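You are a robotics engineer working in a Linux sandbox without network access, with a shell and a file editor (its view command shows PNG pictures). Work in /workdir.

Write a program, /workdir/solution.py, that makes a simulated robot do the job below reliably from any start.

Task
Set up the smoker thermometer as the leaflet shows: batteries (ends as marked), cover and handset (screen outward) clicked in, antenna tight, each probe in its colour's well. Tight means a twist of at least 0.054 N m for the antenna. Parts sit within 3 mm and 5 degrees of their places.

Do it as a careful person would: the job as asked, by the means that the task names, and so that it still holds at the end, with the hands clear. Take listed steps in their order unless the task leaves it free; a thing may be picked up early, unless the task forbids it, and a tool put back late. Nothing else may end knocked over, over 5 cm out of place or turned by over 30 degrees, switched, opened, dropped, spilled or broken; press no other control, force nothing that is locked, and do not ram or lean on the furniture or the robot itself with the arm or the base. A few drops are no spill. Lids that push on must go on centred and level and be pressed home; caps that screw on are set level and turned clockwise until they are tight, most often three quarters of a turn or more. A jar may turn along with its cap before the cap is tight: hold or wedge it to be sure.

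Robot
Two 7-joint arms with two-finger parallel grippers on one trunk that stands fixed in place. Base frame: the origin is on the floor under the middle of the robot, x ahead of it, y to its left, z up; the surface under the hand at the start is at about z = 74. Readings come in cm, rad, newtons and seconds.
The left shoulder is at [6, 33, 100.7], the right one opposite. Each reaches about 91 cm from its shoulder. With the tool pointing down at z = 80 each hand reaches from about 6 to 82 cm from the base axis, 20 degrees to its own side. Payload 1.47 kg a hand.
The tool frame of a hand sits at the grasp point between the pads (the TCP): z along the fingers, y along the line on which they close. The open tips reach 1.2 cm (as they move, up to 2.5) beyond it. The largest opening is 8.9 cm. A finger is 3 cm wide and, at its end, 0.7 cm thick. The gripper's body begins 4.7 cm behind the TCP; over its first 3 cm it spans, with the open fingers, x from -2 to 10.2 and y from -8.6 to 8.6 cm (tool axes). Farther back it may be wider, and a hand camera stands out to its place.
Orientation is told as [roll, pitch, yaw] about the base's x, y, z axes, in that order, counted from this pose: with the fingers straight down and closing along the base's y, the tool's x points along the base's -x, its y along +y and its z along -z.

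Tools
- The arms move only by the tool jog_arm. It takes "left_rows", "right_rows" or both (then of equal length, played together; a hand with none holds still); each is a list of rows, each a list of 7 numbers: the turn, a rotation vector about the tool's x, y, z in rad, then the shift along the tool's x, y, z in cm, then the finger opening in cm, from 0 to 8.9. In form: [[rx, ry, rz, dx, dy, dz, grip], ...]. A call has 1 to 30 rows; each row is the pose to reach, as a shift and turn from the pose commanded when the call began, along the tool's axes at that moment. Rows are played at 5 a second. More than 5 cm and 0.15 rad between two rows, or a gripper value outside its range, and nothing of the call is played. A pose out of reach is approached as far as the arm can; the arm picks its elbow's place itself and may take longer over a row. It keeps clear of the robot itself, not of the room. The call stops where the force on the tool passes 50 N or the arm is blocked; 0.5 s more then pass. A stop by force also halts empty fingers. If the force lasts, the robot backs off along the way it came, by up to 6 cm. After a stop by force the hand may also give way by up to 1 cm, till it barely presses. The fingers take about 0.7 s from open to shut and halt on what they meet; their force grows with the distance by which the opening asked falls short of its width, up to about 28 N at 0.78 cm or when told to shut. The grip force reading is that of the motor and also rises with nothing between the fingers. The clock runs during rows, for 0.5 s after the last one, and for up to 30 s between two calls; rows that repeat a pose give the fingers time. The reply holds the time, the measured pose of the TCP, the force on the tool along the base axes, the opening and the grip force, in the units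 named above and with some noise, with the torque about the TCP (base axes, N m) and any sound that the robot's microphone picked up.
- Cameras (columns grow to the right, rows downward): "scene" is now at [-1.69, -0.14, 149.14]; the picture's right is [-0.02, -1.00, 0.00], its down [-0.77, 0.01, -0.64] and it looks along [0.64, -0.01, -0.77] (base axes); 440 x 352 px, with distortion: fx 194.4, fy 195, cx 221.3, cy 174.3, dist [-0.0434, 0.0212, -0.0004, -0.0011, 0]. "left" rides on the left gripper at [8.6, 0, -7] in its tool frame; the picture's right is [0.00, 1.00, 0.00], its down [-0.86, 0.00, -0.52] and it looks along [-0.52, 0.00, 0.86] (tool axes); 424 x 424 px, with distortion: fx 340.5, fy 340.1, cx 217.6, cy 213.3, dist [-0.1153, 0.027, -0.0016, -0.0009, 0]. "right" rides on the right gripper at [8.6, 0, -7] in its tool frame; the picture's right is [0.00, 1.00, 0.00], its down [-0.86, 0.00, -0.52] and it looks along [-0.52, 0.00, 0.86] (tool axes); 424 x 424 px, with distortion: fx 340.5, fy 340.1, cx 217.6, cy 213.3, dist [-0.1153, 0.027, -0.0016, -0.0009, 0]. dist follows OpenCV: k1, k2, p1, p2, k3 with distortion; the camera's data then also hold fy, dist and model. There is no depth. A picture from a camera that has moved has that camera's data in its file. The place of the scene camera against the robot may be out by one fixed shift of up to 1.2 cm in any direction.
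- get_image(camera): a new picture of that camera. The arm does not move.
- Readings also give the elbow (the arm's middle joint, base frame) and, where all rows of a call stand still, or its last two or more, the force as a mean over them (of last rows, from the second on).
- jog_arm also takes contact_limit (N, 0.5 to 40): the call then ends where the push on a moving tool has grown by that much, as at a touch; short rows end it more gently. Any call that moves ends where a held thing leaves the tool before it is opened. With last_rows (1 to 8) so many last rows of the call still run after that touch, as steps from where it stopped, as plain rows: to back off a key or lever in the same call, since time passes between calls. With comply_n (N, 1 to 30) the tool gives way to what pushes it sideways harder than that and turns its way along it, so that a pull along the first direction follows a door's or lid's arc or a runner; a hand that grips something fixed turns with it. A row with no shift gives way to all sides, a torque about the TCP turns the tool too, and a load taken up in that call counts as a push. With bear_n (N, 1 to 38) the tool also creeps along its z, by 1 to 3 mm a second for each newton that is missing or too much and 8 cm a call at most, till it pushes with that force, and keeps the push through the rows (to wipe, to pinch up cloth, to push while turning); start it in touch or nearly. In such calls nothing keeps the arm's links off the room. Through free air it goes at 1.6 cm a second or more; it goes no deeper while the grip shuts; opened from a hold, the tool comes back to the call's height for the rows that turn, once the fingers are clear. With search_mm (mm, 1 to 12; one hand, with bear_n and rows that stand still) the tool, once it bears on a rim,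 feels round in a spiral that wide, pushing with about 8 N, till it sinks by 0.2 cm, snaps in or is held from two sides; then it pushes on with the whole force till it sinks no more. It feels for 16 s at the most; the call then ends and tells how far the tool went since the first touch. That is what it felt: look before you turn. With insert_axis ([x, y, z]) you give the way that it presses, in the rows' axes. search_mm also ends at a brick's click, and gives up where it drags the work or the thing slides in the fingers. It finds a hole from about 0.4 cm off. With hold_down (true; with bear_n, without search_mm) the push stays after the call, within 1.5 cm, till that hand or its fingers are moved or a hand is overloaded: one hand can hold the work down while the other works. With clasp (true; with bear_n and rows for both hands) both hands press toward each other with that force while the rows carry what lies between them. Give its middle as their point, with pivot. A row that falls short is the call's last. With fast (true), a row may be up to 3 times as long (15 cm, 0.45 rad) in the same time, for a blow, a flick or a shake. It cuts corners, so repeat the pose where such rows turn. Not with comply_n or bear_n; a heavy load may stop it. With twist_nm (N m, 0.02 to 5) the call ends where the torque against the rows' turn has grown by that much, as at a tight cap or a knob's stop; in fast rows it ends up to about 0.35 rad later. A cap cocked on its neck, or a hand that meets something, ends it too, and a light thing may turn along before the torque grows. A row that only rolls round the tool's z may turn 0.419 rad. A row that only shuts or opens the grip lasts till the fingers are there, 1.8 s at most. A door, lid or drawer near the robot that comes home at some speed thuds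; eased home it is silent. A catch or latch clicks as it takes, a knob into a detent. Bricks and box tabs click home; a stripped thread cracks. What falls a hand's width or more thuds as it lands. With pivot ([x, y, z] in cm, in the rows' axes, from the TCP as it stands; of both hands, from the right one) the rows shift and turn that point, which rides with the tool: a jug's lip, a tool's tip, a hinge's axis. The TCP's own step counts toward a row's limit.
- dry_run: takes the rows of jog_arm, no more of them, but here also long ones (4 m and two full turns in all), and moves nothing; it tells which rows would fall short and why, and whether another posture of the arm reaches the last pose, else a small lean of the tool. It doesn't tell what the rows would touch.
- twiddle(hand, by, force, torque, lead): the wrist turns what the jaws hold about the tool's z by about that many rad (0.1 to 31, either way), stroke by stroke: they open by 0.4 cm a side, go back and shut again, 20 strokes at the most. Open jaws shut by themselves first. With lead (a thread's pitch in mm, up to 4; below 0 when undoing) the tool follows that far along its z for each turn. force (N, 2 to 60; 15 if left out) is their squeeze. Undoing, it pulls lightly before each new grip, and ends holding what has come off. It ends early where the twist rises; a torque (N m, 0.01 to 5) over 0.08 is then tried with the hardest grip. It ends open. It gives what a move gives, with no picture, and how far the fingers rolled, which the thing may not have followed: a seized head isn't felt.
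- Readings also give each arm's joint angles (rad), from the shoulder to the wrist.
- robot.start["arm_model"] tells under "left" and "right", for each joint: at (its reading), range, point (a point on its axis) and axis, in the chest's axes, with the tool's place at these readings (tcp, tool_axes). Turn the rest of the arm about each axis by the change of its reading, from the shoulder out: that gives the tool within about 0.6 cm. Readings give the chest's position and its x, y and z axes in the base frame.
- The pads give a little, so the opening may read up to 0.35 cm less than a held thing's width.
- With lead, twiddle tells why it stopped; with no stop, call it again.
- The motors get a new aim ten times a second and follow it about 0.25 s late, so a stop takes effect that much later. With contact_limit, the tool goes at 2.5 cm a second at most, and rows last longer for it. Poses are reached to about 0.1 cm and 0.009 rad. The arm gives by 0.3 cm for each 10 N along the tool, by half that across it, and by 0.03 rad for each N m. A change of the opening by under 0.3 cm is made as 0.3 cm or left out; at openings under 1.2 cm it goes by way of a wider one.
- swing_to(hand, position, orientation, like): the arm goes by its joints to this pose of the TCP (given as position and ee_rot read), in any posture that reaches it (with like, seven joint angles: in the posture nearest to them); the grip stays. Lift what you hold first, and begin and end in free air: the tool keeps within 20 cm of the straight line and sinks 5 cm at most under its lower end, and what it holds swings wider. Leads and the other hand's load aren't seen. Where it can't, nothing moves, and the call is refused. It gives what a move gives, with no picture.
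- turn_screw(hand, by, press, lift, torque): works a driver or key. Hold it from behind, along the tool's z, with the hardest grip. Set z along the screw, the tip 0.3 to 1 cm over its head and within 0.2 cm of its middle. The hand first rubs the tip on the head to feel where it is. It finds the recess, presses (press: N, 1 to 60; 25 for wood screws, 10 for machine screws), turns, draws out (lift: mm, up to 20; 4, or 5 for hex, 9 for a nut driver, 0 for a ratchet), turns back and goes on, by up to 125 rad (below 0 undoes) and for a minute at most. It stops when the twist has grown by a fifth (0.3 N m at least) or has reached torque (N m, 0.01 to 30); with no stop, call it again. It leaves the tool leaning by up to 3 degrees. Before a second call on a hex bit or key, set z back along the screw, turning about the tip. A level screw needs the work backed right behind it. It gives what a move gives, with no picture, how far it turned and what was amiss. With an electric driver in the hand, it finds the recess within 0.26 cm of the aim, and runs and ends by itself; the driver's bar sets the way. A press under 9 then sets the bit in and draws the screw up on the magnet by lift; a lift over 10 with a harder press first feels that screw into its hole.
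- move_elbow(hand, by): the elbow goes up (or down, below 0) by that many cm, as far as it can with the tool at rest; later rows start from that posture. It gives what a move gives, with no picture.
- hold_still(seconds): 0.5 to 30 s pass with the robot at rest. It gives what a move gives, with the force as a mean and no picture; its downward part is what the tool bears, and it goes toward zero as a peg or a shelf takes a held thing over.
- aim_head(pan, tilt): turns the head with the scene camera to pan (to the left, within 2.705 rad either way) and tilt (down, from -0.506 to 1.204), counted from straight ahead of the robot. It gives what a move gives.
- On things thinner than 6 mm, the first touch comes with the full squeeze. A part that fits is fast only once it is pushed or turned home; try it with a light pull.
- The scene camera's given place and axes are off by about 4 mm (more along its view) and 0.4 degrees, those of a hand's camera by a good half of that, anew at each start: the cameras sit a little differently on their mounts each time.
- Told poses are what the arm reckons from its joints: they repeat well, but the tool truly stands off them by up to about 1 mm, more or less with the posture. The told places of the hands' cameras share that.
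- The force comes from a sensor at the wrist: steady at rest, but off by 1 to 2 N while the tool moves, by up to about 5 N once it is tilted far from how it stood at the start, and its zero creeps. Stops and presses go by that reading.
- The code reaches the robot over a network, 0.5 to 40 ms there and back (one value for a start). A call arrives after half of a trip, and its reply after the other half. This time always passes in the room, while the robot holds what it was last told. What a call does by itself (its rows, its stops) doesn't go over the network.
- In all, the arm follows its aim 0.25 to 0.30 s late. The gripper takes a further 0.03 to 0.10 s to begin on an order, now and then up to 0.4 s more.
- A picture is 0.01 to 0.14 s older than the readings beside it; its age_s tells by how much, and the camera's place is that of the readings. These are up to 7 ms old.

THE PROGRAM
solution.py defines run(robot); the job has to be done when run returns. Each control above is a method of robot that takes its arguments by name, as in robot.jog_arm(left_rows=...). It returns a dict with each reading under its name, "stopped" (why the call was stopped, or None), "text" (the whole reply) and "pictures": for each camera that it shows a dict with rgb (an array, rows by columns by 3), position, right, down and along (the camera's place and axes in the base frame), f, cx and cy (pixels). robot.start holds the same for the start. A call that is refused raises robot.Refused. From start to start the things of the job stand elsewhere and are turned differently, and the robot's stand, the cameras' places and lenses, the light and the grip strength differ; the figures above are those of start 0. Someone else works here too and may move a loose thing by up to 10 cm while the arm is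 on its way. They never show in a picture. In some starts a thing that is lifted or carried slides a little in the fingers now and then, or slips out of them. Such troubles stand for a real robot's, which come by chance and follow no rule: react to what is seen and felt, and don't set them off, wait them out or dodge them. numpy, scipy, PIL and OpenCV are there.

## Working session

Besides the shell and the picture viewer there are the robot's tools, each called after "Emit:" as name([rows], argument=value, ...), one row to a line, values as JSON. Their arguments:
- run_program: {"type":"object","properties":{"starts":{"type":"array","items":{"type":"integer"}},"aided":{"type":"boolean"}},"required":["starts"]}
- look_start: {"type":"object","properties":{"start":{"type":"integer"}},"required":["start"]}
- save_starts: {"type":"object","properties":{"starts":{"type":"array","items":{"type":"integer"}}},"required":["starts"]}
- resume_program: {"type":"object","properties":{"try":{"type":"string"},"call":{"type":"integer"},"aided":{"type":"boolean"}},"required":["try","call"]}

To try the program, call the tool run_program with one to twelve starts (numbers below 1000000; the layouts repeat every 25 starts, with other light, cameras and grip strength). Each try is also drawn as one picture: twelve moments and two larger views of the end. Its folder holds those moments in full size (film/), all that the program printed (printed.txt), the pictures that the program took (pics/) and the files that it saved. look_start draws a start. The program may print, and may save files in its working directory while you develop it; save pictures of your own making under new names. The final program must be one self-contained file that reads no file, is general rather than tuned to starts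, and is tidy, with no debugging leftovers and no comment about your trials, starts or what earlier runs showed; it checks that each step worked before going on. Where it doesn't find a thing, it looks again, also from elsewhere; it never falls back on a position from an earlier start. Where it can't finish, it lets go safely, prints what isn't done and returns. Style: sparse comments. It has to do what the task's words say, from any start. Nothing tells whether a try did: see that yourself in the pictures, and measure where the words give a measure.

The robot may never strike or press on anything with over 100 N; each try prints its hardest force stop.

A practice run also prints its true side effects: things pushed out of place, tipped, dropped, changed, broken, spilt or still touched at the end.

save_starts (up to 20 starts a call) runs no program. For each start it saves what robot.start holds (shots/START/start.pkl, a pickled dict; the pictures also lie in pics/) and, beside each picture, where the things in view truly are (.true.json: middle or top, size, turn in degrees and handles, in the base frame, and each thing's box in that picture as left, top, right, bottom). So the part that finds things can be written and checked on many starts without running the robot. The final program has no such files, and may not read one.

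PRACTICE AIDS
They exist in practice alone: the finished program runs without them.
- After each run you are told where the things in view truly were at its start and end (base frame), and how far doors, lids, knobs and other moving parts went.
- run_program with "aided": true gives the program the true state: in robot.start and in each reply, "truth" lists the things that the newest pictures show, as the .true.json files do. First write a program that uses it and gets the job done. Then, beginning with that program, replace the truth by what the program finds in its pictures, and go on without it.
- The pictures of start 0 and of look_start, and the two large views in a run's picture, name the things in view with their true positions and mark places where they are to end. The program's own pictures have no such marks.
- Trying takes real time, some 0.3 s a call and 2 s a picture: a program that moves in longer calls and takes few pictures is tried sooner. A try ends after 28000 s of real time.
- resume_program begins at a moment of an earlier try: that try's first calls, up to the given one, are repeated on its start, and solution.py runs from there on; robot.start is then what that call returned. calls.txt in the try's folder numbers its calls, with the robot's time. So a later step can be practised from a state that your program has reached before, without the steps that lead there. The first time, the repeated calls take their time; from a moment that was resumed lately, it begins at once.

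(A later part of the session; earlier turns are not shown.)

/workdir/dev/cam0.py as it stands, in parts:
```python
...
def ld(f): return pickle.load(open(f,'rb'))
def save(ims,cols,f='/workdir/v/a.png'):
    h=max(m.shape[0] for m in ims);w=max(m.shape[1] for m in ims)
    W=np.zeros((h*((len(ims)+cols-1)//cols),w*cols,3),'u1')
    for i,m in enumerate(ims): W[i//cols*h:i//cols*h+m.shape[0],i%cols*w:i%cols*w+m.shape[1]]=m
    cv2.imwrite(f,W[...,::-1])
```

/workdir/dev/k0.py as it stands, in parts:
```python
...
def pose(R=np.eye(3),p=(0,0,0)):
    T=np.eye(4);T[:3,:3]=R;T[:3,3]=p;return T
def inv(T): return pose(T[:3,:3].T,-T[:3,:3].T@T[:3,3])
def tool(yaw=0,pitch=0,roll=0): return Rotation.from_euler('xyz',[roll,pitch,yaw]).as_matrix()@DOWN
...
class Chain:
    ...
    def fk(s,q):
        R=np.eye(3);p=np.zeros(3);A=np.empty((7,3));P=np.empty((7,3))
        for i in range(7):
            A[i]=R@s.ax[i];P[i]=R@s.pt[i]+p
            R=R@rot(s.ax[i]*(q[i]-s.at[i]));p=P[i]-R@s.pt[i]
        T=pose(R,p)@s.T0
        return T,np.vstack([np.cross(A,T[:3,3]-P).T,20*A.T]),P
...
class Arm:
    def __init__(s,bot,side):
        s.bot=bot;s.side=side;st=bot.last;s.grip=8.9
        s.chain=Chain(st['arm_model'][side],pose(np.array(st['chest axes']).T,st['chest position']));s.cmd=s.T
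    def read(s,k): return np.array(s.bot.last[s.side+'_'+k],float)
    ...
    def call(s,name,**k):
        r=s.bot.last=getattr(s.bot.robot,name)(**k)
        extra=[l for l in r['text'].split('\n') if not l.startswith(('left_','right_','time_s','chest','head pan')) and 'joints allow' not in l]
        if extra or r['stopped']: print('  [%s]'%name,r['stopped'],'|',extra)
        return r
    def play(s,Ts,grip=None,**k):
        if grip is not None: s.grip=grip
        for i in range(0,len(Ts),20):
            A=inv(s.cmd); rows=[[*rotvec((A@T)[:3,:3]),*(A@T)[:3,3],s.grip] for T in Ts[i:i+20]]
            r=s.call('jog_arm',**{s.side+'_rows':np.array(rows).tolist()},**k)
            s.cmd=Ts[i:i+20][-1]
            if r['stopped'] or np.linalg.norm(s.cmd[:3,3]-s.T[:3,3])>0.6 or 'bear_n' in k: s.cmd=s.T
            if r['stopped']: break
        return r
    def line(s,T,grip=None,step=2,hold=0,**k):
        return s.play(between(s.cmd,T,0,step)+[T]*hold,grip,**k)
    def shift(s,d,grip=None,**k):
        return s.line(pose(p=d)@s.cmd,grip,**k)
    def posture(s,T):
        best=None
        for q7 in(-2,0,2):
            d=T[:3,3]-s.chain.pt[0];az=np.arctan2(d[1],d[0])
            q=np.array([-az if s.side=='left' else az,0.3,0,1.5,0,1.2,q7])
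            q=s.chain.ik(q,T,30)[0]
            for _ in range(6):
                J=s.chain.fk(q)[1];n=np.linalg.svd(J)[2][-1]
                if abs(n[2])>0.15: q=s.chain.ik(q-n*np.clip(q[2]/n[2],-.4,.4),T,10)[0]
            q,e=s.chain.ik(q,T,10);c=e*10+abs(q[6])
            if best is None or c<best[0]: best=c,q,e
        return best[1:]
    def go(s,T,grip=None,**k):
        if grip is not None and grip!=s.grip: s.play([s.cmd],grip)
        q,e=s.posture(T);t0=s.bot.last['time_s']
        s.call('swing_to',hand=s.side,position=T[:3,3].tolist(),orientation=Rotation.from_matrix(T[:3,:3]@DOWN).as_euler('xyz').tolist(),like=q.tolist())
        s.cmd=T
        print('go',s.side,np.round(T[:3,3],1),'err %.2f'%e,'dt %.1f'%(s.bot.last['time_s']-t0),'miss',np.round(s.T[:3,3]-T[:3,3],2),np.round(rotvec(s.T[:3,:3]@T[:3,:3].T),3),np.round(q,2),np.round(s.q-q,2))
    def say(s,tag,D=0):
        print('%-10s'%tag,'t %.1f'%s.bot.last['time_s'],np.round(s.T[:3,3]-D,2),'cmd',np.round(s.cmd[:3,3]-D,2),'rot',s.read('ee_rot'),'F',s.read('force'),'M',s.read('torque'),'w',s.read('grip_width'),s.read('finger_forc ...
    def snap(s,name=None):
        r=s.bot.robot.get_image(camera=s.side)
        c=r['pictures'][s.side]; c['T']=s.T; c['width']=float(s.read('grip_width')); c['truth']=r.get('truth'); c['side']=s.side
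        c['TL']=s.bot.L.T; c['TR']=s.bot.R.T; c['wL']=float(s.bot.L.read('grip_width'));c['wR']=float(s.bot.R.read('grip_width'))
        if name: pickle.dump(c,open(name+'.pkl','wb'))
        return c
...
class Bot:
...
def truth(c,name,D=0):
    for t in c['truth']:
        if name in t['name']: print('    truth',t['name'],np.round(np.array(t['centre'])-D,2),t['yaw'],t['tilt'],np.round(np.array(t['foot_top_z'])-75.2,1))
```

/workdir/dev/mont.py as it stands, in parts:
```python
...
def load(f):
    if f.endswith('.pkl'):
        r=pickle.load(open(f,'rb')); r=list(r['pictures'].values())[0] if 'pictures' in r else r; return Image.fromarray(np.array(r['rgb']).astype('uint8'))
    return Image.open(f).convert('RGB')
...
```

```bash
cd /workdir/runs/008_start0; cat printed.txt | cut -c1-250 | grep -v -e '-18.7' -e '-12.9' -e cover | head -20; cd ..; python3 -c "
import sys; sys.path.insert(0,'../dev')
from cam0 import *
ims=[cv2.resize((255*(np.clip(ld(f'008_start0/{n}.pkl')['rgb'][40:340,40:380]/160.,0,1))**.55).astype('u1'),None,fx=2.2,fy=2.2,interpolation=cv2.INTER_CUBIC) for n in ['c0','c1','c2','b7']]
save(ims,2)"
```

```text
go left [56.2  5.5 89.2] err 0.00 dt 1.9 miss [ 0.   -0.12 -0.06] [ 0.002 -0.002  0.   ] [ 0.5   0.41  0.    1.72  0.    1.01 -2.64] [-0.02  0.    0.03 -0.   -0.02 -0.    0.01]
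go left [57.2  7.5 91.2] err 0.00 dt 2.2 miss [-0.01  0.05 -0.03] [0.001 0.    0.001] [ 0.46  0.39  0.    1.69  0.    1.06 -1.11] [ 0.03 -0.   -0.03  0.    0.01 -0.   -0.01]
go left [68.5 24.1 89.2] err 0.01 dt 2.1 miss [0.01 0.02 0.02] [ 0.     0.003 -0.002] [ 0.14  0.62  0.    1.39  0.    1.13 -2.28] [-0.02  0.    0.03 -0.   -0.02  0.01  0.01]
shut       t 20.3 [ 9.23 24.61  2.74] cmd [ 9.3  24.6   2.75] rot [0.003 0.    0.715] F [0.3 0.2 0.4] M [-0.03  0.05  0.  ] w 1.4 28.3
go left [59.2  4.  89.2] err 0.00 dt 5.7 miss [0.02 0.01 0.05] [-0.    -0.002 -0.003] [0.5  0.52 0.   1.54 0.   1.07 2.07] [ 0.02 -0.   -0.02  0.    0.01 -0.   -0.01]
over       t 29.2 [-0.03  4.57  6.5 ] cmd [0.  4.5 6.5] rot [ 0.002  0.    -1.574] F [ 0.2  0.2 -0.2] M [-0.03  0.04 -0.01] w 1.4 27.6
    truth battery [0.  4.5 4.5] -90.0 12 [3.6 5.4]
  [jog_arm] stopped in row 13 (left hand): the force on the tool changed by as much as was asked; the commanded pose now lies on the row's line, as far along as the tool got | ["stopped in row 13 (left hand): the force on the tool changed by as much 
touch      t 32.3 [-0.01  4.47  4.49] cmd [-0.01  4.47  4.49] rot [ 0.002  0.    -1.574] F [0.8 0.  0. ] M [-0.05  0.04 -0.01] w 1.4 27.6
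bear5      t 33.9 [-0.01  4.49  4.38] cmd [-0.01  4.49  4.38] rot [ 0.005 -0.002 -1.574] F [-0.2 -0.1  4. ] M [ 0.02  0.04 -0.01] w 1.4 27.5
  [jog_arm] None | ['heard: snap']
bear10     t 35.4 [-0.03  4.48  4.01] cmd [-0.03  4.48  4.01] rot [ 0.007 -0.002 -1.574] F [0.1 0.3 6. ] M [-0.01  0.07  0.  ] w 1.4 27.8
bear15     t 37.0 [-0.05  4.48  3.89] cmd [-0.05  4.48  3.89] rot [ 0.012  0.    -1.574] F [-1.4  0.8 13.4] M [0.13 0.09 0.03] w 1.4 28.0
bear20     t 38.6 [-0.05  4.48  3.87] cmd [-0.05  4.48  3.87] rot [ 0.014  0.    -1.575] F [-1.4  1.3 19.5] M [-0.02  0.1   0.02] w 1.4 27.9
bear25     t 40.1 [-0.06  4.49  3.84] cmd [-0.06  4.49  3.84] rot [ 0.019 -0.005 -1.574] F [-0.7  1.1 23.9] M [-0.04  0.1   0.01] w 1.4 27.9
bear30     t 41.7 [-0.04  4.48  3.72] cmd [-0.04  4.48  3.72] rot [ 0.022 -0.007 -1.575] F [-1.8  0.8 29.2] M [0.02 0.11 0.01] w 1.4 28.1
bear35     t 43.3 [-0.05  4.48  3.71] cmd [-0.05  4.48  3.71] rot [ 0.024 -0.005 -1.574] F [-0.4  0.  33.7] M [0.17 0.2  0.03] w 1.4 28.2
    truth battery [0.  4.4 1.9] -90.0 13 [1.  2.7]
open       t 45.1 [-0.07  4.48  3.74] cmd [-0.05  4.48  3.71] rot [ 0.024 -0.005 -1.574] F [0.4 0.3 0.4] M [-0.06  0.05  0.  ] w 2.0 0.0
    truth battery [-0.8  4.7  1.9] -88.0 17 [1.  2.8]
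```

View /workdir/v/a.png

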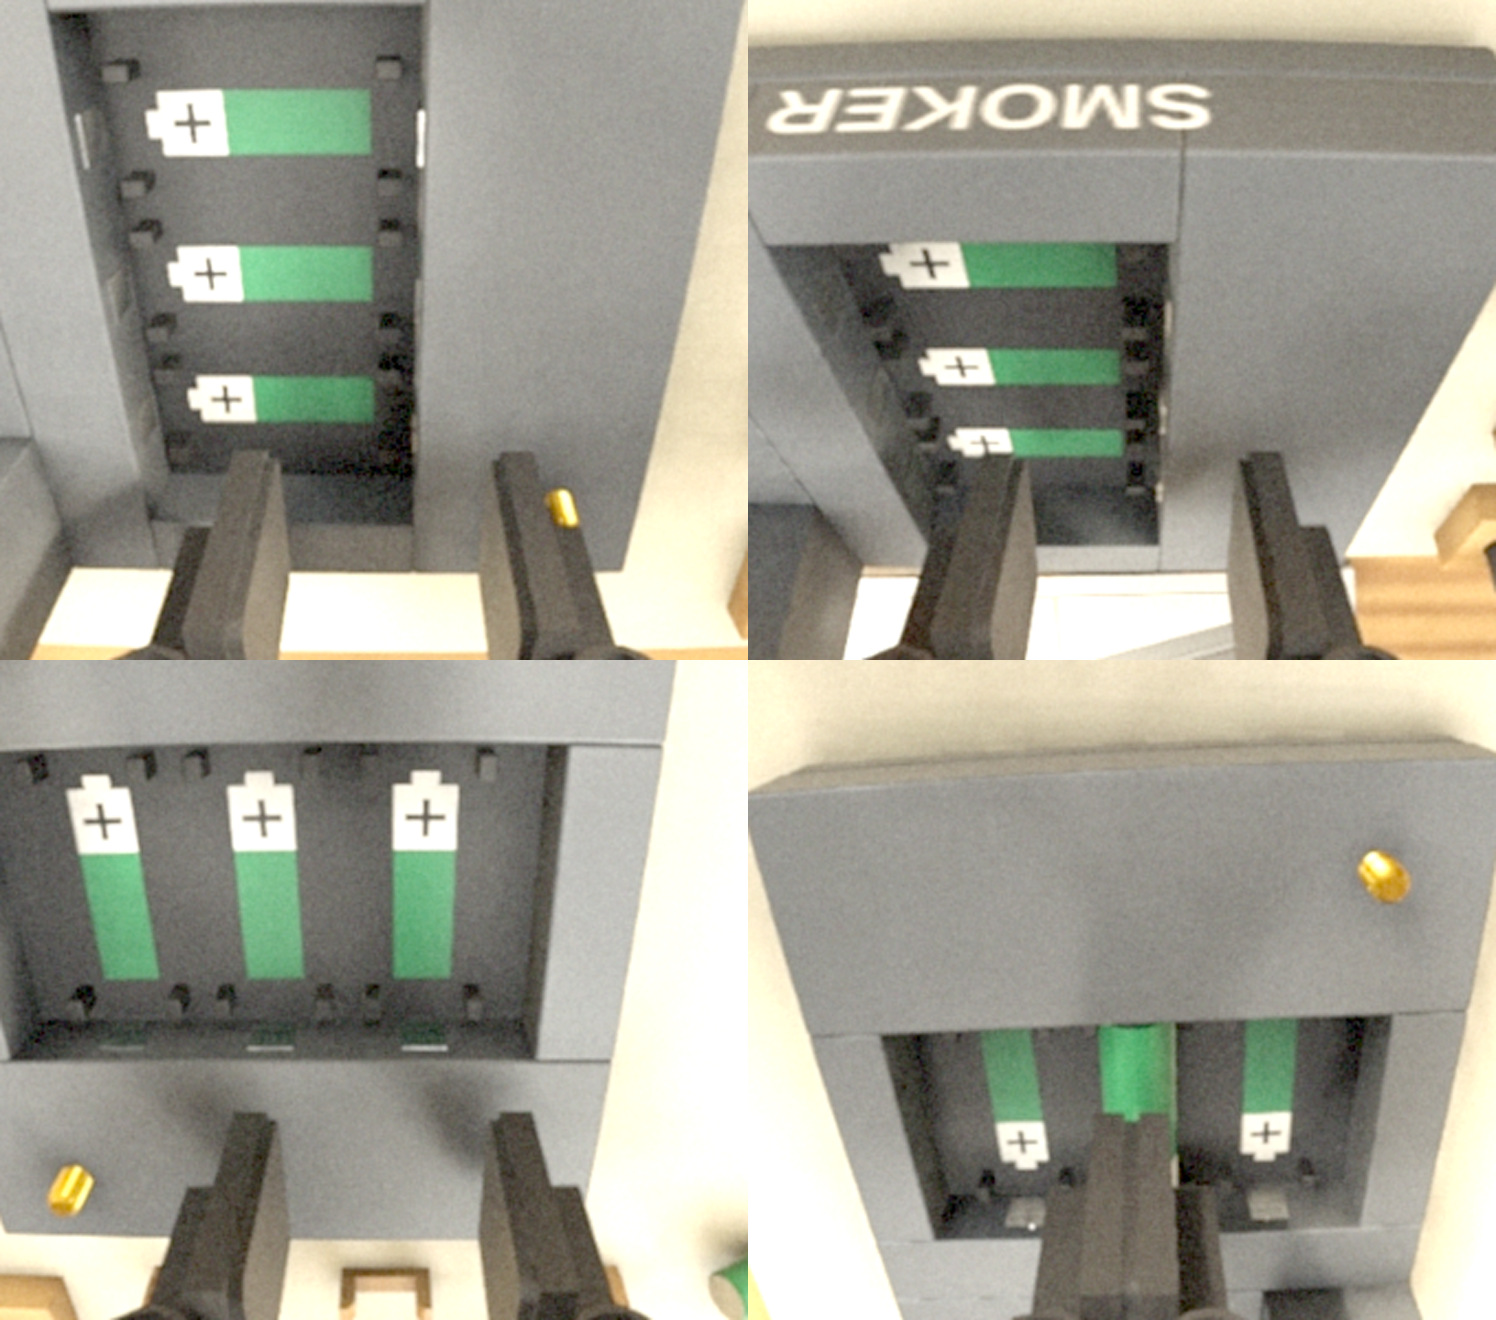

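```bash
cd /workdir; sed -i "s/if extra or r\['stopped'\]: print('  \[%s\]'%name,r\['stopped'\],'|',extra)/if extra: print('  [%s]'%name,[e[:int(getattr(s,'verb',60))] for e in extra])/" dev/k0.py; cat dev/k0.py > solution.py; cat >> solution.py <<'E'
def run(robot):
    b=Bot(robot);L=b.L;R=b.R
    D=np.array([59.2,-0.5,75.2]);rad=np.radians
    L.go(pose(tool(rad(90)),D+[-6,9,12]),0)
    for d in(0.3,0.65,.75,.85,.95,1.05,1.15,1.25,1.35,1.5):
        L.line(pose(tool(rad(90)),D+[-6-d,9,5.7]),hold=1)
        L.shift([0,0,-2.9],contact_limit=1.5,step=.15);L.say('d%.2f'%d,D)
        L.shift([0,0,5.7+75.2-L.cmd[2,3]])
    truth(L.snap(),'dock',D)
    L.line(pose(tool(rad(90)),D+[-9.5,9,5.7]),hold=1)
    for P in([-9.5,9],[-20,25],[10,26]):
        L.shift([0,0,10])
        L.go(pose(tool(rad(90)),D+[*P,14]),0)
        L.line(pose(tool(rad(90)),D+[*P,3.2]),hold=1)
        L.shift([0,0,-2.9],contact_limit=1.5,step=.2);L.say('touch',D);print(L.q)
        T=L.cmd
        for v in([0,0,-.2],[0,0,-.4],[-.2,0,-.4],[-.2,.2,-.4],[-.2,.1,-.4],[-.4,.2,-.8],[0,0,0]):
            A=inv(L.cmd)@pose(p=v)@T
            L.call('jog_arm',left_rows=[[0,0,0,*A[:3,3].tolist(),0]]*3);L.cmd=pose(p=v)@T;L.say(str(v),D)
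    L.verb=500
    L.play([L.cmd]*5,bear_n=25,comply_n=1);L.say('bear',D)
    for i in range(3):
        L.call('jog_arm',left_rows=[[0,0,0,0,0,-.3*i,0]]*2);L.say('up',D)
    L.call('jog_arm',left_rows=[[0,0,0,0,0,-1,0]]*2);L.say('up',D)
    L.cmd=L.T
    L.shift([0,0,-2.9],contact_limit=1.5,step=.2);L.say('touch',D)
    L.play([L.cmd]*5,bear_n=25);L.say('bear',D)
    for i in range(3):
        L.call('jog_arm',left_rows=[[0,0,0,0,0,-.3*i,0]]*2);L.say('up',D)
    L.call('jog_arm',left_rows=[[0,0,0,0,0,-1,0]]*2);L.say('up',D)
E
```

```text
(no output)
```

Emit:
run_program(starts=[0], aided=true)

```text
start 0: the program ran to its end; ended at 111 s after 78 calls; force stops 0; side effects: dock cell2 is still touched; picture: runs/009_start0/film.png
truly, at the start (base frame, cm): red probe middle [63.7, -21.0, 81.6], turned -90.0 degrees; yellow probe middle [63.7, -29.0, 81.6], turned -90.0 degrees; green probe middle [63.7, -17.0, 81.6], turned -90.0 degrees; blue probe middle [63.7, -25.0, 81.6], turned -90.0 degrees; battery middle [40.5, 23.8, 74.7], turned -90.0 degrees; battery middle [46.3, 14.4, 75.6], turned -172.0 degrees; battery middle [68.5, 24.1, 75.9], turned 41.0 degrees; battery cover middle [56.9, 28.0, 76.3], turned 148.0 degrees; antenna middle [67.7, 17.0, 79.1], turned -90.0 degrees; handset middle [55.6, -34.1, 75.7], turned 15.0 degrees; thermometer dock middle [59.2, -0.5, 80.4], turned -90.0 degrees; cream prep board middle [59.2, -0.5, 79.2], turned -90.0 degrees
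truly, at the end (base frame, cm): red probe middle [63.7, -21.0, 81.6], turned -90.0 degrees; yellow probe middle [63.7, -29.0, 81.6], turned -90.0 degrees; green probe middle [63.7, -17.0, 81.6], turned -90.0 degrees; blue probe middle [63.7, -25.0, 81.6], turned -90.0 degrees; battery middle [41.6, 23.7, 74.7], turned -91.0 degrees; battery middle [46.3, 14.3, 75.6], turned -172.0 degrees; battery middle [68.2, 23.9, 75.9], turned 41.0 degrees; battery cover middle [56.9, 28.0, 76.3], turned 148.0 degrees; antenna middle [67.7, 17.0, 79.1], turned -90.0 degrees; handset middle [55.6, -34.2, 75.7], turned 15.0 degrees; thermometer dock middle [59.2, -0.5, 80.4], turned -90.0 degrees; cream prep board middle [59.2, -0.5, 79.2], turned -90.0 degrees; thermometer leaflet middle [84.7, -6.4, 87.3], turned -87.0 degrees
0.7  0.2  5.3] M [-0.13  0.15  0.  ] w 0.0 21.6
[-0.2, 0, -0.4] t 94.3 [ 9.96 25.98  3.8 ] cmd [ 9.82 25.92  3.41] rot [-0.005  0.     1.567] F [0.5 0.4 5.3] M [-0.1   0.17 -0.03] w 0.0 21.5
[-0.2, 0.2, -0.4] t 95.5 [ 9.92 26.04  3.82] cmd [ 9.82 26.12  3.41] rot [-0.005  0.002  1.567] F [ 0.9 -0.8  5.5] M [-0.13  0.12  0.  ] w 0.0 21.9
[-0.2, 0.1, -0.4] t 96.6 [ 9.96 26.    3.81] cmd [ 9.82 26.02  3.41] rot [-0.005  0.002  1.567] F [ 0.4 -0.4  5.4] M [-0.18  0.1   0.01] w 0.0 22.0
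[-0.4, 0.2, -0.8] t 97.8 [ 9.91 26.05  3.82] cmd [ 9.62 26.12  3.01] rot [-0.012  0.005  1.567] F [ 1.7 -0.7  9.5] M [-0.19  0.08  0.  ] w 0.0 22.2
[0, 0, 0]  t 99.0 [10.02 25.92  3.81] cmd [10.02 25.92  3.81] rot [ 0.    -0.002  1.569] F [0.5 0.3 0.1] M [-0.05  0.11  0.  ] w 0.0 20.1
bear       t 100.5 [10.33 25.57  3.79] cmd [10.33 25.57  3.79] rot [-0.019  0.009  1.566] F [-3.4 -0.9 23.7] M [-0.22  0.22 -0.04] w 0.0 22.3
up         t 101.5 [10.33 25.57  3.79] cmd [10.33 25.57  3.79] rot [-0.019  0.009  1.566] F [-3.5 -1.  23.7] M [-0.2   0.21 -0.03] w 0.0 22.1
up         t 102.5 [10.33 25.57  3.79] cmd [10.33 25.57  3.79] rot [-0.019  0.007  1.566] F [-1.3 -0.3 20.6] M [-0.2   0.16 -0.06] w 0.0 22.2
up         t 103.4 [10.12 25.81  3.82] cmd [10.33 25.57  3.79] rot [-0.014  0.005  1.567] F [ 0.6  0.1 14.1] M [-0.13  0.21 -0.03] w 0.0 21.7
up         t 104.4 [ 9.68 25.79  3.81] cmd [10.33 25.57  3.79] rot [0.    0.003 1.567] F [0.9 0.2 2.5] M [0.01 0.11 0.01] w 0.0 20.4
  [jog_arm] ["stopped in row 2 (left hand): the force on the tool changed by as much as was asked; the commanded pose now lies on the row's line, as far along as the tool got"]
touch      t 105.4 [ 9.68 25.79  3.81] cmd [ 9.68 25.79  3.81] rot [1.000e-03 3.000e-03 1.567e+00] F [1.1 0.2 1.3] M [0.02 0.12 0.01] w 0.0 20.3
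bear       t 107.0 [10.06 25.38  3.82] cmd [10.06 25.38  3.82] rot [-0.009  0.012  1.566] F [-8.3 -2.  25.1] M [-0.18  0.26 -0.1 ] w 0.0 22.0
up         t 107.9 [10.19 25.2   3.81] cmd [10.06 25.38  3.82] rot [-0.014  0.014  1.567] F [-4.8 -3.8 23.7] M [-0.23  0.17 -0.03] w 0.0 22.2
up         t 108.9 [10.04 25.39  3.81] cmd [10.06 25.38  3.82] rot [-0.007  0.012  1.567] F [-5.7 -2.3 20.7] M [-0.15  0.29 -0.06] w 0.0 22.0
up         t 109.9 [10.05 25.39  3.82] cmd [10.06 25.38  3.82] rot [-0.005  0.01   1.567] F [-1.2 -2.8 12.1] M [-0.13  0.18 -0.06] w 0.0 21.7
up         t 110.8 [ 9.7  25.81  3.82] cmd [10.06 25.38  3.82] rot [0.005 0.003 1.572] F [0.9 0.  0.3] M [-0.02  0.13  0.  ] w 0.0 20.2
```

```bash
cd /workdir/runs/009_start0; cat printed.txt | cut -c1-250 | grep -v "stopped in row" | head -50
```

```text
go left [53.2  8.5 87.2] err 0.00 dt 2.4 miss [ 0.03 -0.04 -0.03] [ 0.002 -0.002 -0.002] [ 0.48  0.31  0.    1.93  0.    0.9  -1.09] [ 0.01 -0.   -0.01 -0.    0.   -0.   -0.  ]
d0.30      t 7.0 [-6.33  9.01  5.21] cmd [-6.33  9.01  5.21] rot [ 0.    -0.002  1.571] F [0.1 0.1 0.4] M [-0.02  0.    0.  ] w 0.0 20.1
d0.65      t 10.6 [-6.66  8.98  5.01] cmd [-6.66  8.98  5.01] rot [ 0.    -0.002  1.571] F [0.3 0.2 0.3] M [-0.03  0.06  0.  ] w 0.0 20.1
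d0.75      t 15.1 [-6.7   8.97  4.43] cmd [-6.7   8.97  4.43] rot [0.    0.007 1.571] F [-0.1  0.1  0.3] M [-0.02 -0.02 -0.01] w 0.0 20.4
d0.85      t 19.6 [-6.84  9.06  4.44] cmd [-6.84  9.06  4.44] rot [-1.000e-03 -2.000e-03  1.571e+00] F [0.1 0.4 0.7] M [-0.03  0.05  0.  ] w 0.0 19.4
d0.95      t 24.1 [-6.96  8.94  4.44] cmd [-6.96  8.94  4.44] rot [-1.000e-03 -2.000e-03  1.571e+00] F [0.1 0.1 0.1] M [-0.02  0.01  0.  ] w 0.0 20.1
d1.05      t 28.6 [-7.07  9.05  4.42] cmd [-7.07  9.05  4.42] rot [-1.000e-03 -2.000e-03  1.571e+00] F [0.3 0.1 0.7] M [-0.01  0.06  0.  ] w 0.0 20.3
d1.15      t 33.0 [-7.14  8.96  4.43] cmd [-7.14  8.96  4.43] rot [-1.000e-03 -2.000e-03  1.571e+00] F [0.1 0.2 0.1] M [-0.02  0.03 -0.01] w 0.0 19.8
d1.25      t 37.5 [-7.26  9.03  4.43] cmd [-7.26  9.03  4.43] rot [0.003 0.    1.57 ] F [0.3 0.3 0.4] M [-0.05  0.04 -0.01] w 0.0 20.4
d1.35      t 43.9 [-7.34  9.01  2.79] cmd [-7.35  9.    2.8 ] rot [0.003 0.    1.57 ] F [0.5 0.4 0.2] M [-0.07  0.07  0.  ] w 0.0 20.3
d1.50      t 50.4 [-7.5   8.98  2.78] cmd [-7.5  9.   2.8] rot [0.    0.002 1.571] F [ 0.5  0.  -0.1] M [0.   0.08 0.  ] w 0.0 20.4
    truth thermometer dock [0.  0.  5.2] -90.0 0 [ 0.  10.5]
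go left [49.7  8.5 89.2] err 0.00 dt 0.8 miss [-0.04 -0.02  0.08] [-0.004 -0.002  0.   ] [ 0.51  0.19  0.    2.04  0.    0.92 -1.06] [-0.06 -0.    0.06  0.   -0.01 -0.    0.01]
touch      t 58.5 [-9.46  8.98  2.42] cmd [-9.46  8.98  2.42] rot [0.    0.002 1.571] F [0.1 0.  0.4] M [-0.02  0.02  0.  ] w 0.0 22.0
[ 0.511  0.401  0.     2.121  0.003  0.62  -1.063]
[0, 0, -0.2] t 59.6 [-9.46  8.98  2.42] cmd [-9.46  8.98  2.22] rot [0.    0.002 1.572] F [-1.2  0.9  4.2] M [0.05 0.09 0.02] w 0.0 21.9
[0, 0, -0.4] t 60.8 [-9.46  8.98  2.42] cmd [-9.46  8.98  2.02] rot [0.    0.002 1.572] F [-3.1  2.1  8.3] M [0.08 0.16 0.02] w 0.0 22.0
[-0.2, 0, -0.4] t 62.0 [-9.47  8.98  2.42] cmd [-9.66  8.98  2.02] rot [-0.005  0.002  1.573] F [0.8 1.1 6.3] M [ 0.08  0.05 -0.02] w 0.0 21.7
[-0.2, 0.2, -0.4] t 63.1 [-9.48  8.99  2.42] cmd [-9.66  9.18  2.02] rot [-0.007  0.005  1.571] F [ 1.3 -1.7  5.3] M [0.01 0.01 0.  ] w 0.0 22.2
[-0.2, 0.1, -0.4] t 64.3 [-9.47  8.99  2.42] cmd [-9.66  9.08  2.02] rot [-0.007  0.003  1.571] F [ 1.5 -0.4  5.7] M [ 0.04  0.05 -0.03] w 0.0 21.9
[-0.4, 0.2, -0.8] t 65.5 [-9.49  8.99  2.42] cmd [-9.86  9.18  1.62] rot [-0.012  0.003  1.571] F [ 1.2 -0.5 11.6] M [ 0.14  0.01 -0.02] w 0.0 22.4
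[0, 0, 0]  t 66.7 [-9.48  8.99  2.42] cmd [-9.46  8.98  2.42] rot [0.    0.002 1.571] F [0.3 0.5 0.2] M [-0.04  0.08  0.  ] w 0.0 20.3
go left [39.2 24.5 89.2] err 0.00 dt 2.2 miss [-0.01 -0.01  0.04] [-0.004 -0.     0.   ] [ 0.25 -0.33  0.    2.6   0.    0.87 -1.32] [ 0.01 -0.   -0.01  0.   -0.    0.    0.  ]
touch      t 75.8 [-19.98  25.     1.54] cmd [-19.98  25.     1.54] rot [0.    0.004 1.571] F [0.4 0.2 0.6] M [-0.03  0.06  0.  ] w 0.0 19.8
[ 0.258  0.028 -0.009  2.709  0.007  0.403 -1.326]
[0, 0, -0.2] t 77.0 [-19.96  24.98   1.52] cmd [-19.98  25.     1.34] rot [-0.002  0.004  1.571] F [-1.5  0.6  4.9] M [-0.04  0.03  0.  ] w 0.0 20.0
[0, 0, -0.4] t 78.1 [-19.95  24.99   1.22] cmd [-19.98  25.     1.14] rot [-0.002  0.002  1.571] F [0.1 0.5 3. ] M [-0.04  0.1   0.01] w 0.0 20.0
[-0.2, 0, -0.4] t 79.3 [-20.06  24.99   1.23] cmd [-20.18  25.     1.14] rot [-0.004  0.002  1.571] F [1.9 0.5 2.5] M [-0.02  0.01 -0.02] w 0.0 20.0
[-0.2, 0.2, -0.4] t 80.5 [-20.15  25.12   1.21] cmd [-20.18  25.2    1.14] rot [-0.002  0.003  1.569] F [ 0.9 -1.4  3.1] M [-0.04  0.03 -0.01] w 0.0 20.1
[-0.2, 0.1, -0.4] t 81.7 [-20.15  25.12   1.21] cmd [-20.18  25.1    1.14] rot [-0.002  0.002  1.571] F [0.5 0.1 3.5] M [0.01 0.   0.  ] w 0.0 20.3
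[-0.4, 0.2, -0.8] t 82.8 [-20.16  25.12   1.2 ] cmd [-20.38  25.2    0.74] rot [-0.007  0.002  1.571] F [-0.4 -1.1 11.9] M [0.08 0.01 0.  ] w 0.0 20.4
[0, 0, 0]  t 84.0 [-20.    25.02   1.54] cmd [-19.98  25.     1.54] rot [0.    0.003 1.571] F [0.3 0.2 0.2] M [-0.04  0.04 -0.01] w 0.0 20.2
go left [69.2 25.5 89.2] err 0.00 dt 2.3 miss [ 0.04 -0.02 -0.03] [-0.002  0.002  0.   ] [ 0.12  0.64  0.    1.36  0.    1.14 -1.45] [-0.01  0.    0.02 -0.   -0.01  0.    0.  ]
touch      t 90.8 [10.02 25.92  3.81] cmd [10.02 25.92  3.81] rot [-0.009  0.009  1.569] F [0.3 0.6 0.9] M [-0.04  0.01  0.  ] w 0.0 20.1
[ 0.096  0.759  0.028  1.468 -0.016  0.906 -1.447]
[0, 0, -0.2] t 92.0 [10.04 25.89  3.81] cmd [10.02 25.92  3.61] rot [0.    0.    1.567] F [-0.5 -0.2  3.2] M [-0.1   0.14 -0.02] w 0.0 22.6
[0, 0, -0.4] t 93.1 [10.03 25.9   3.81] cmd [10.02 25.92  3.41] rot [-0.003  0.     1.567] F [-0.7  0.2  5.3] M [-0.13  0.15  0.  ] w 0.0 21.6
[-0.2, 0, -0.4] t 94.3 [ 9.96 25.98  3.8 ] cmd [ 9.82 25.92  3.41] rot [-0.005  0.     1.567] F [0.5 0.4 5.3] M [-0.1   0.17 -0.03] w 0.0 21.5
[-0.2, 0.2, -0.4] t 95.5 [ 9.92 26.04  3.82] cmd [ 9.82 26.12  3.41] rot [-0.005  0.002  1.567] F [ 0.9 -0.8  5.5] M [-0.13  0.12  0.  ] w 0.0 21.9
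[-0.2, 0.1, -0.4] t 96.6 [ 9.96 26.    3.81] cmd [ 9.82 26.02  3.41] rot [-0.005  0.002  1.567] F [ 0.4 -0.4  5.4] M [-0.18  0.1   0.01] w 0.0 22.0
[-0.4, 0.2, -0.8] t 97.8 [ 9.91 26.05  3.82] cmd [ 9.62 26.12  3.01] rot [-0.012  0.005  1.567] F [ 1.7 -0.7  9.5] M [-0.19  0.08  0.  ] w 0.0 22.2
[0, 0, 0]  t 99.0 [10.02 25.92  3.81] cmd [10.02 25.92  3.81] rot [ 0.    -0.002  1.569] F [0.5 0.3 0.1] M [-0.05  0.11  0.  ] w 0.0 20.1
bear       t 100.5 [10.33 25.57  3.79] cmd [10.33 25.57  3.79] rot [-0.019  0.009  1.566] F [-3.4 -0.9 23.7] M [-0.22  0.22 -0.04] w 0.0 22.3
up         t 101.5 [10.33 25.57  3.79] cmd [10.33 25.57  3.79] rot [-0.019  0.009  1.566] F [-3.5 -1.  23.7] M [-0.2   0.21 -0.03] w 0.0 22.1
up         t 102.5 [10.33 25.57  3.79] cmd [10.33 25.57  3.79] rot [-0.019  0.007  1.566] F [-1.3 -0.3 20.6] M [-0.2   0.16 -0.06] w 0.0 22.2
up         t 103.4 [10.12 25.81  3.82] cmd [10.33 25.57  3.79] rot [-0.014  0.005  1.567] F [ 0.6  0.1 14.1] M [-0.13  0.21 -0.03] w 0.0 21.7
up         t 104.4 [ 9.68 25.79  3.81] cmd [10.33 25.57  3.79] rot [0.    0.003 1.567] F [0.9 0.2 2.5] M [0.01 0.11 0.01] w 0.0 20.4
touch      t 105.4 [ 9.68 25.79  3.81] cmd [ 9.68 25.79  3.81] rot [1.000e-03 3.000e-03 1.567e+00] F [1.1 0.2 1.3] M [0.02 0.12 0.01] w 0.0 20.3
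bear       t 107.0 [10.06 25.38  3.82] cmd [10.06 25.38  3.82] rot [-0.009  0.012  1.566] F [-8.3 -2.  25.1] M [-0.18  0.26 -0.1 ] w 0.0 22.0
up         t 107.9 [10.19 25.2   3.81] cmd [10.06 25.38  3.82] rot [-0.014  0.014  1.567] F [-4.8 -3.8 23.7] M [-0.23  0.17 -0.03] w 0.0 22.2
```

```bash
cd /workdir/dev; cat > fitc.py <<'E'
from k0 import *
import re
from scipy.optimize import nnls,least_squares
st=pickle.load(open('../shots/0/start.pkl','rb'))
ch=Chain(st['arm_model']['left'],pose(np.array(st['chest axes']).T,st['chest position']))
L=open('../runs/009_start0/printed.txt').read().split('\n');A=[];y=[]
num=lambda s:np.array(re.findall(r'-?\d+\.?\d*(?:e[-+]\d+)?',s),float)
for l in L:
    if l.startswith('[ 0.'): q=num(l)
    if l.startswith('[') and ' t ' in l and not l.startswith('[0, 0, 0]'):
        v=num(l[l.index(' t '):]);p,c,r,F,M=v[1:4],v[4:7],v[7:10],v[10:13]-[.2,.3,.2],v[13:16]-[-.03,.06,0]
        J=ch.fk(q)[1].copy();J[3:]/=20;tau=J.T@np.r_[F,M*100]
        d=np.r_[p-c,r-[0,.002,1.571]];w=np.array([1,1,1,15,15,15])
        A.append(J*tau*w[:,None]);y.append(d*w)
A=np.vstack(A);y=np.concatenate(y)
c=nnls(A,y)[0];print(c, np.std(A@c-y))
B=np.c_[A[:,:2].sum(1),A[:,2:4].sum(1),A[:,4:].sum(1)];c=nnls(B,y)[0];print(c,np.std(B@c-y))
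print(np.round((B@c-y).reshape(-1,6),2)[:8])
C=np.repeat(c,[2,2,3])
for q in([0.511,0.401,0,2.121,0.003,0.62,-1.063],[0.5,0.7,0,1.5,0,.9,2],[.5,1.1,0,.7,0,1.3,2]):
    T,J,_=ch.fk(q);J[3:]/=20;print(T[:3,3],np.round(J@(C*(J.T@[0,0,10,0,0,0])),3))
E
python3 fitc.py
```

```text
[0.00000000e+00 2.00490266e-05 1.90198232e-05 2.08010985e-06
 0.00000000e+00 0.00000000e+00 3.63567529e-04] 0.06477503900352276
[1.99809787e-05 2.19394344e-06 0.00000000e+00] 0.06535912014300663
[[ 0.07 -0.04 -0.04 -0.02 -0.04 -0.02]
 [ 0.13 -0.07 -0.09 -0.05 -0.08 -0.02]
 [-0.02 -0.03 -0.08  0.03 -0.09 -0.01]
 [-0.07  0.05 -0.08  0.06 -0.13 -0.02]
 [-0.04  0.01 -0.07  0.06 -0.1  -0.  ]
 [-0.1   0.02 -0.17  0.09 -0.18 -0.  ]
 [ 0.04  0.   -0.09  0.02 -0.07 -0.  ]
 [ 0.02  0.   -0.01  0.02 -0.03  0.  ]]
[49.63549581  8.50083811 77.57856282] [ 0.233 -0.131  0.526 -0.005 -0.009 -0.   ]
[61.93978805  2.43875972 81.51363575] [ 0.245 -0.134  0.849 -0.007 -0.012 -0.   ]
[69.36643128 -1.61770617 84.75399508] [ 0.223 -0.122  1.084 -0.007 -0.014 -0.   ]
```

```bash
cd /workdir; python3 - <<'E'
s=open('dev/k0.py').read()
s=s.replace("""            s.cmd=Ts[i:i+20][-1]
            if r['stopped'] or np.linalg.norm(s.cmd[:3,3]-s.T[:3,3])>0.6 or 'bear_n' in k: s.cmd=s.T
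""","""            old=s.cmd;s.cmd=Ts[i:i+20][-1]
            if r['stopped']:
                d=s.cmd[:3,3]-old[:3,3]
                if d@d>1e-4: s.cmd=pose(s.cmd[:3,:3],old[:3,3]+d*((s.T[:3,3]-old[:3,3])@d)/(d@d))
                else: s.cmd=s.T
            elif 'bear_n' in k: s.cmd=s.T
""")
s=s.replace("    def posture(s,T):","""    def press(s,force,D=0,steps=8,inc=6):
        start=s.cmd;F0=s.read('force');rad=start[:3,3]-s.chain.pt[0];rad[2]=0;rad/=np.linalg.norm(rad)
        for i in range(steps):
            F=s.read('force')-F0
            if F[2]>force-1: break
            df=min(force-F[2]+.5,inc)
            d=np.array([F[0]*.03,F[1]*.03,-.07*df])-rad*.026*df
            s.play([pose(p=d)@s.cmd]*3);s.say('press',D)
        z=s.T[2,3];up=start.copy();up[2,3]=z
        s.play([up]*2);s.say('eased',D)
    def posture(s,T):""")
open('dev/k0.py','w').write(s)
E
cat dev/k0.py > solution.py; cat >> solution.py <<'E'
def run(robot):
    b=Bot(robot);L=b.L;R=b.R
    D=np.array([59.2,-5.5,75.2]);rad=np.radians
    for (x,y,z,yaw),sx in zip([(11.4,27,.7,154),(2.9,17.5,1.1,-90),(-2.1,17.5,1.1,90)],(2.7,-2.7,0)):
        L.go(pose(tool(rad(yaw)),D+[x,y,14]),3)
        L.line(pose(tool(rad(yaw)),D+[x,y,z+2.1]),hold=1)
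        L.play([L.cmd],0);L.say('shut',D)
        L.shift([0,0,12],step=3)
        L.go(pose(tool(rad(-90)),D+[sx,4.5,14]))
        L.line(pose(tool(rad(-90)),D+[sx,4.5,6]),hold=1)
        L.line(pose(tool(rad(-90)),D+[sx,4.5,4.55]),contact_limit=3,step=.2);L.say('touch',D)
        L.play([L.cmd],1.9);L.say('open',D)
        L.shift([0,0,2]);truth(L.snap(),'battery',D)
        L.play([L.cmd],0)
        L.shift([0,0,-2],contact_limit=2,step=.2);L.say('touch',D)
        L.press(18,D)
        L.shift([0,0,9]);truth(L.snap(),'battery',D)
    L.go(pose(tool(rad(83-90)),D+[-1,27.9,14]),4)
    L.line(pose(tool(rad(83-90)),D+[-1,27.9,7]),hold=3);L.snap('c0')
    L.line(pose(tool(rad(83-90)),D+[-1,27.9,3.4]),hold=1)
    L.play([L.cmd],0);L.say('shut',D)
    L.shift([0,0,12],step=3)
    L.go(pose(tool(0),D+[-14,8,20]));L.call('hold_still',seconds=.5);L.snap('c1')
    R.go(pose(tool(rad(90),rad(-60)),D+[-14,-8,16]));R.snap('c2')
    L.line(pose(tool(0,0,rad(-40)),D+[-14,8,20]),hold=3);R.snap('c3')
    L.line(pose(tool(rad(90),rad(40)),D+[-14,8,20]),hold=3);R.snap('c4')
    R.go(pose(tool(0),D+[-20,-30,30]))
    L.go(pose(tool(0),D+[0,4.5,16]))
    L.line(pose(tool(0),D+[0,4.5,8]),hold=3);c=L.snap('c5');truth(c,'cover',D)
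    L.shift([0,0,-3],contact_limit=2,step=.2);L.say('touch',D)
    L.press(24,D)
    L.play([L.cmd],3);L.shift([0,0,8]);c=L.snap('c6');truth(c,'cover',D);truth(c,'dock',D)
E
```

```text
(no output)
```

Emit:
run_program(starts=[8], aided=true)

```text
start 8: the program ran to its end; ended at 140 s after 96 calls; force stops 0; side effects: none; picture: runs/010_start8/film.png
truly, at the start (base frame, cm): red probe middle [63.7, -26.0, 81.6], turned -90.0 degrees; yellow probe middle [63.7, -34.0, 81.6], turned -90.0 degrees; green probe middle [63.7, -22.0, 81.6], turned -90.0 degrees; blue probe middle [63.7, -30.0, 81.6], turned -90.0 degrees; battery middle [70.6, 21.5, 75.9], turned 154.0 degrees; battery middle [57.1, 12.0, 76.3], turned 90.0 degrees; battery middle [62.1, 12.0, 76.3], turned -90.0 degrees; battery cover middle [58.2, 22.4, 76.3], turned 83.0 degrees; antenna middle [67.7, 12.0, 79.1], turned -90.0 degrees; handset middle [46.0, -32.2, 75.8], turned 102.0 degrees; thermometer dock middle [59.2, -5.5, 80.4], turned -90.0 degrees; cream prep board middle [59.2, -5.5, 79.2], turned -90.0 degrees
truly, at the end (base frame, cm): red probe middle [63.7, -26.0, 81.6], turned -90.0 degrees; yellow probe middle [63.7, -34.0, 81.6], turned -90.0 degrees; green probe middle [63.7, -22.0, 81.6], turned -90.0 degrees; blue probe middle [63.7, -30.0, 81.6], turned -90.0 degrees; battery middle [62.1, 12.0, 76.3], turned -90.0 degrees; battery cover middle [59.1, -1.0, 78.4], turned 90.0 degrees; antenna middle [67.7, 12.0, 79.1], turned -88.0 degrees; handset middle [46.0, -32.2, 75.8], turned 102.0 degrees; thermometer dock middle [59.1, -5.5, 80.4], turned -90.0 degrees; cream prep board middle [59.2, -5.5, 79.2], turned -90.0 degrees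; thermometer leaflet middle [86.2, -4.3, 87.3], turned -87.0 degrees
 0.06 0.  ] w 0.0 22.4
    truth battery [2.6 4.5 1.9] -90.0 4 [1.1 2.7]
    truth battery [-0.1  4.4  1.9] -90.0 9 [1.1 2.7]
    truth battery [ 2.9 17.5  1.1] -90.0 15 [0.2 2. ]
    truth battery cover [-1.  27.9  1.1] 83.0 0 [0.  2.2]
go left [58.2 22.4 89.2] err 0.01 dt 6.6 miss [ 0.   -0.03 -0.05] [ 0.003  0.002 -0.004] [ 0.2   0.28  0.    1.9  -0.    0.95 -3.06] [-0.07  0.    0.07 -0.   -0.03  0.    0.02]
shut       t 103.6 [-0.94 27.87  3.5 ] cmd [-1.  27.9  3.4] rot [ 0.004  0.    -0.124] F [ 0.4 -0.6  2.4] M [ 0.07 -0.01  0.  ] w 1.4 27.8
go left [45.2  2.5 95.2] err 0.00 dt 2.2 miss [ 0.07  0.09 -0.04] [-0.004  0.003  0.   ] [ 0.66  0.1   0.    1.96 -0.    1.08 -2.48] [-0.06  0.    0.06  0.   -0.    0.   -0.  ]
go right [ 45.2 -13.5  91.2] err 0.00 dt 2.7 miss [-0.03  0.03 -0.02] [-0.002  0.004  0.001] [0.03 0.03 0.   2.42 1.24 1.16 0.77] [-0.27  0.    0.27 -0.   -0.01 -0.01  0.01]
go right [ 39.2 -35.5 105.2] err 0.01 dt 3.5 miss [-0.01 -0.04  0.05] [-0.001 -0.002 -0.   ] [-0.08 -0.5   0.    2.27 -0.    1.37  3.07] [-0.02 -0.    0.02 -0.    0.01  0.   -0.01]
go left [59.2 -1.  91.2] err 0.00 dt 3.7 miss [ 0.03  0.02 -0.06] [-0.002 -0.002 -0.   ] [ 0.57  0.6   0.    1.36 -0.    1.18 -2.57] [-0.03 -0.    0.04  0.01 -0.02 -0.01  0.01]
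    truth battery cover [-0.1  4.5  5.6] 90.0 0 [4.5 6.7]
  [jog_arm] ['stopped in row 13 (left hand): the force on the tool changed']
touch      t 131.1 [0.   4.5  5.75] cmd [0.   4.5  5.75] rot [0. 0. 0.] F [ 0.3 -0.2  0.7] M [0.04 0.03 0.  ] w 1.4 27.7
press      t 132.3 [-0.02  4.51  5.74] cmd [-0.13  4.58  5.33] rot [-0.002 -0.002  0.   ] F [ 0.1 -0.4  5.2] M [0.12 0.11 0.02] w 1.4 28.0
press      t 133.4 [-0.04  4.51  5.73] cmd [-0.27  4.66  4.91] rot [-0.002 -0.007  0.   ] F [1.2 0.3 9.5] M [0.08 0.15 0.01] w 1.4 27.8
press      t 134.6 [-0.06  4.51  5.74] cmd [-0.37  4.76  4.49] rot [-0.007 -0.012  0.   ] F [ 0.8  0.  13.8] M [0.09 0.11 0.  ] w 1.4 27.9
  [jog_arm] ['heard: snap']
press      t 135.8 [-0.06  4.51  5.61] cmd [-0.49  4.85  4.07] rot [-0.007 -0.009  0.   ] F [ 1.7 -0.7 18.7] M [0.17 0.36 0.  ] w 1.4 27.7
press      t 136.9 [-0.07  4.52  5.61] cmd [-0.58  4.92  3.65] rot [-0.01  -0.012  0.   ] F [ 0.1  0.  24.1] M [0.2  0.37 0.02] w 1.4 27.6
eased      t 137.9 [-0.06  4.5   5.61] cmd [0.   4.5  5.61] rot [-0.003 -0.007  0.   ] F [-0.5  0.1  0.5] M [-0.11 -0.23  0.02] w 1.4 27.6
    truth battery cover [-0.1  4.5  3.2] 90.0 0 [2.1 4.3]
    truth thermometer dock [-0.1  0.   5.2] -90.0 0 [ 0.  10.5]
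```

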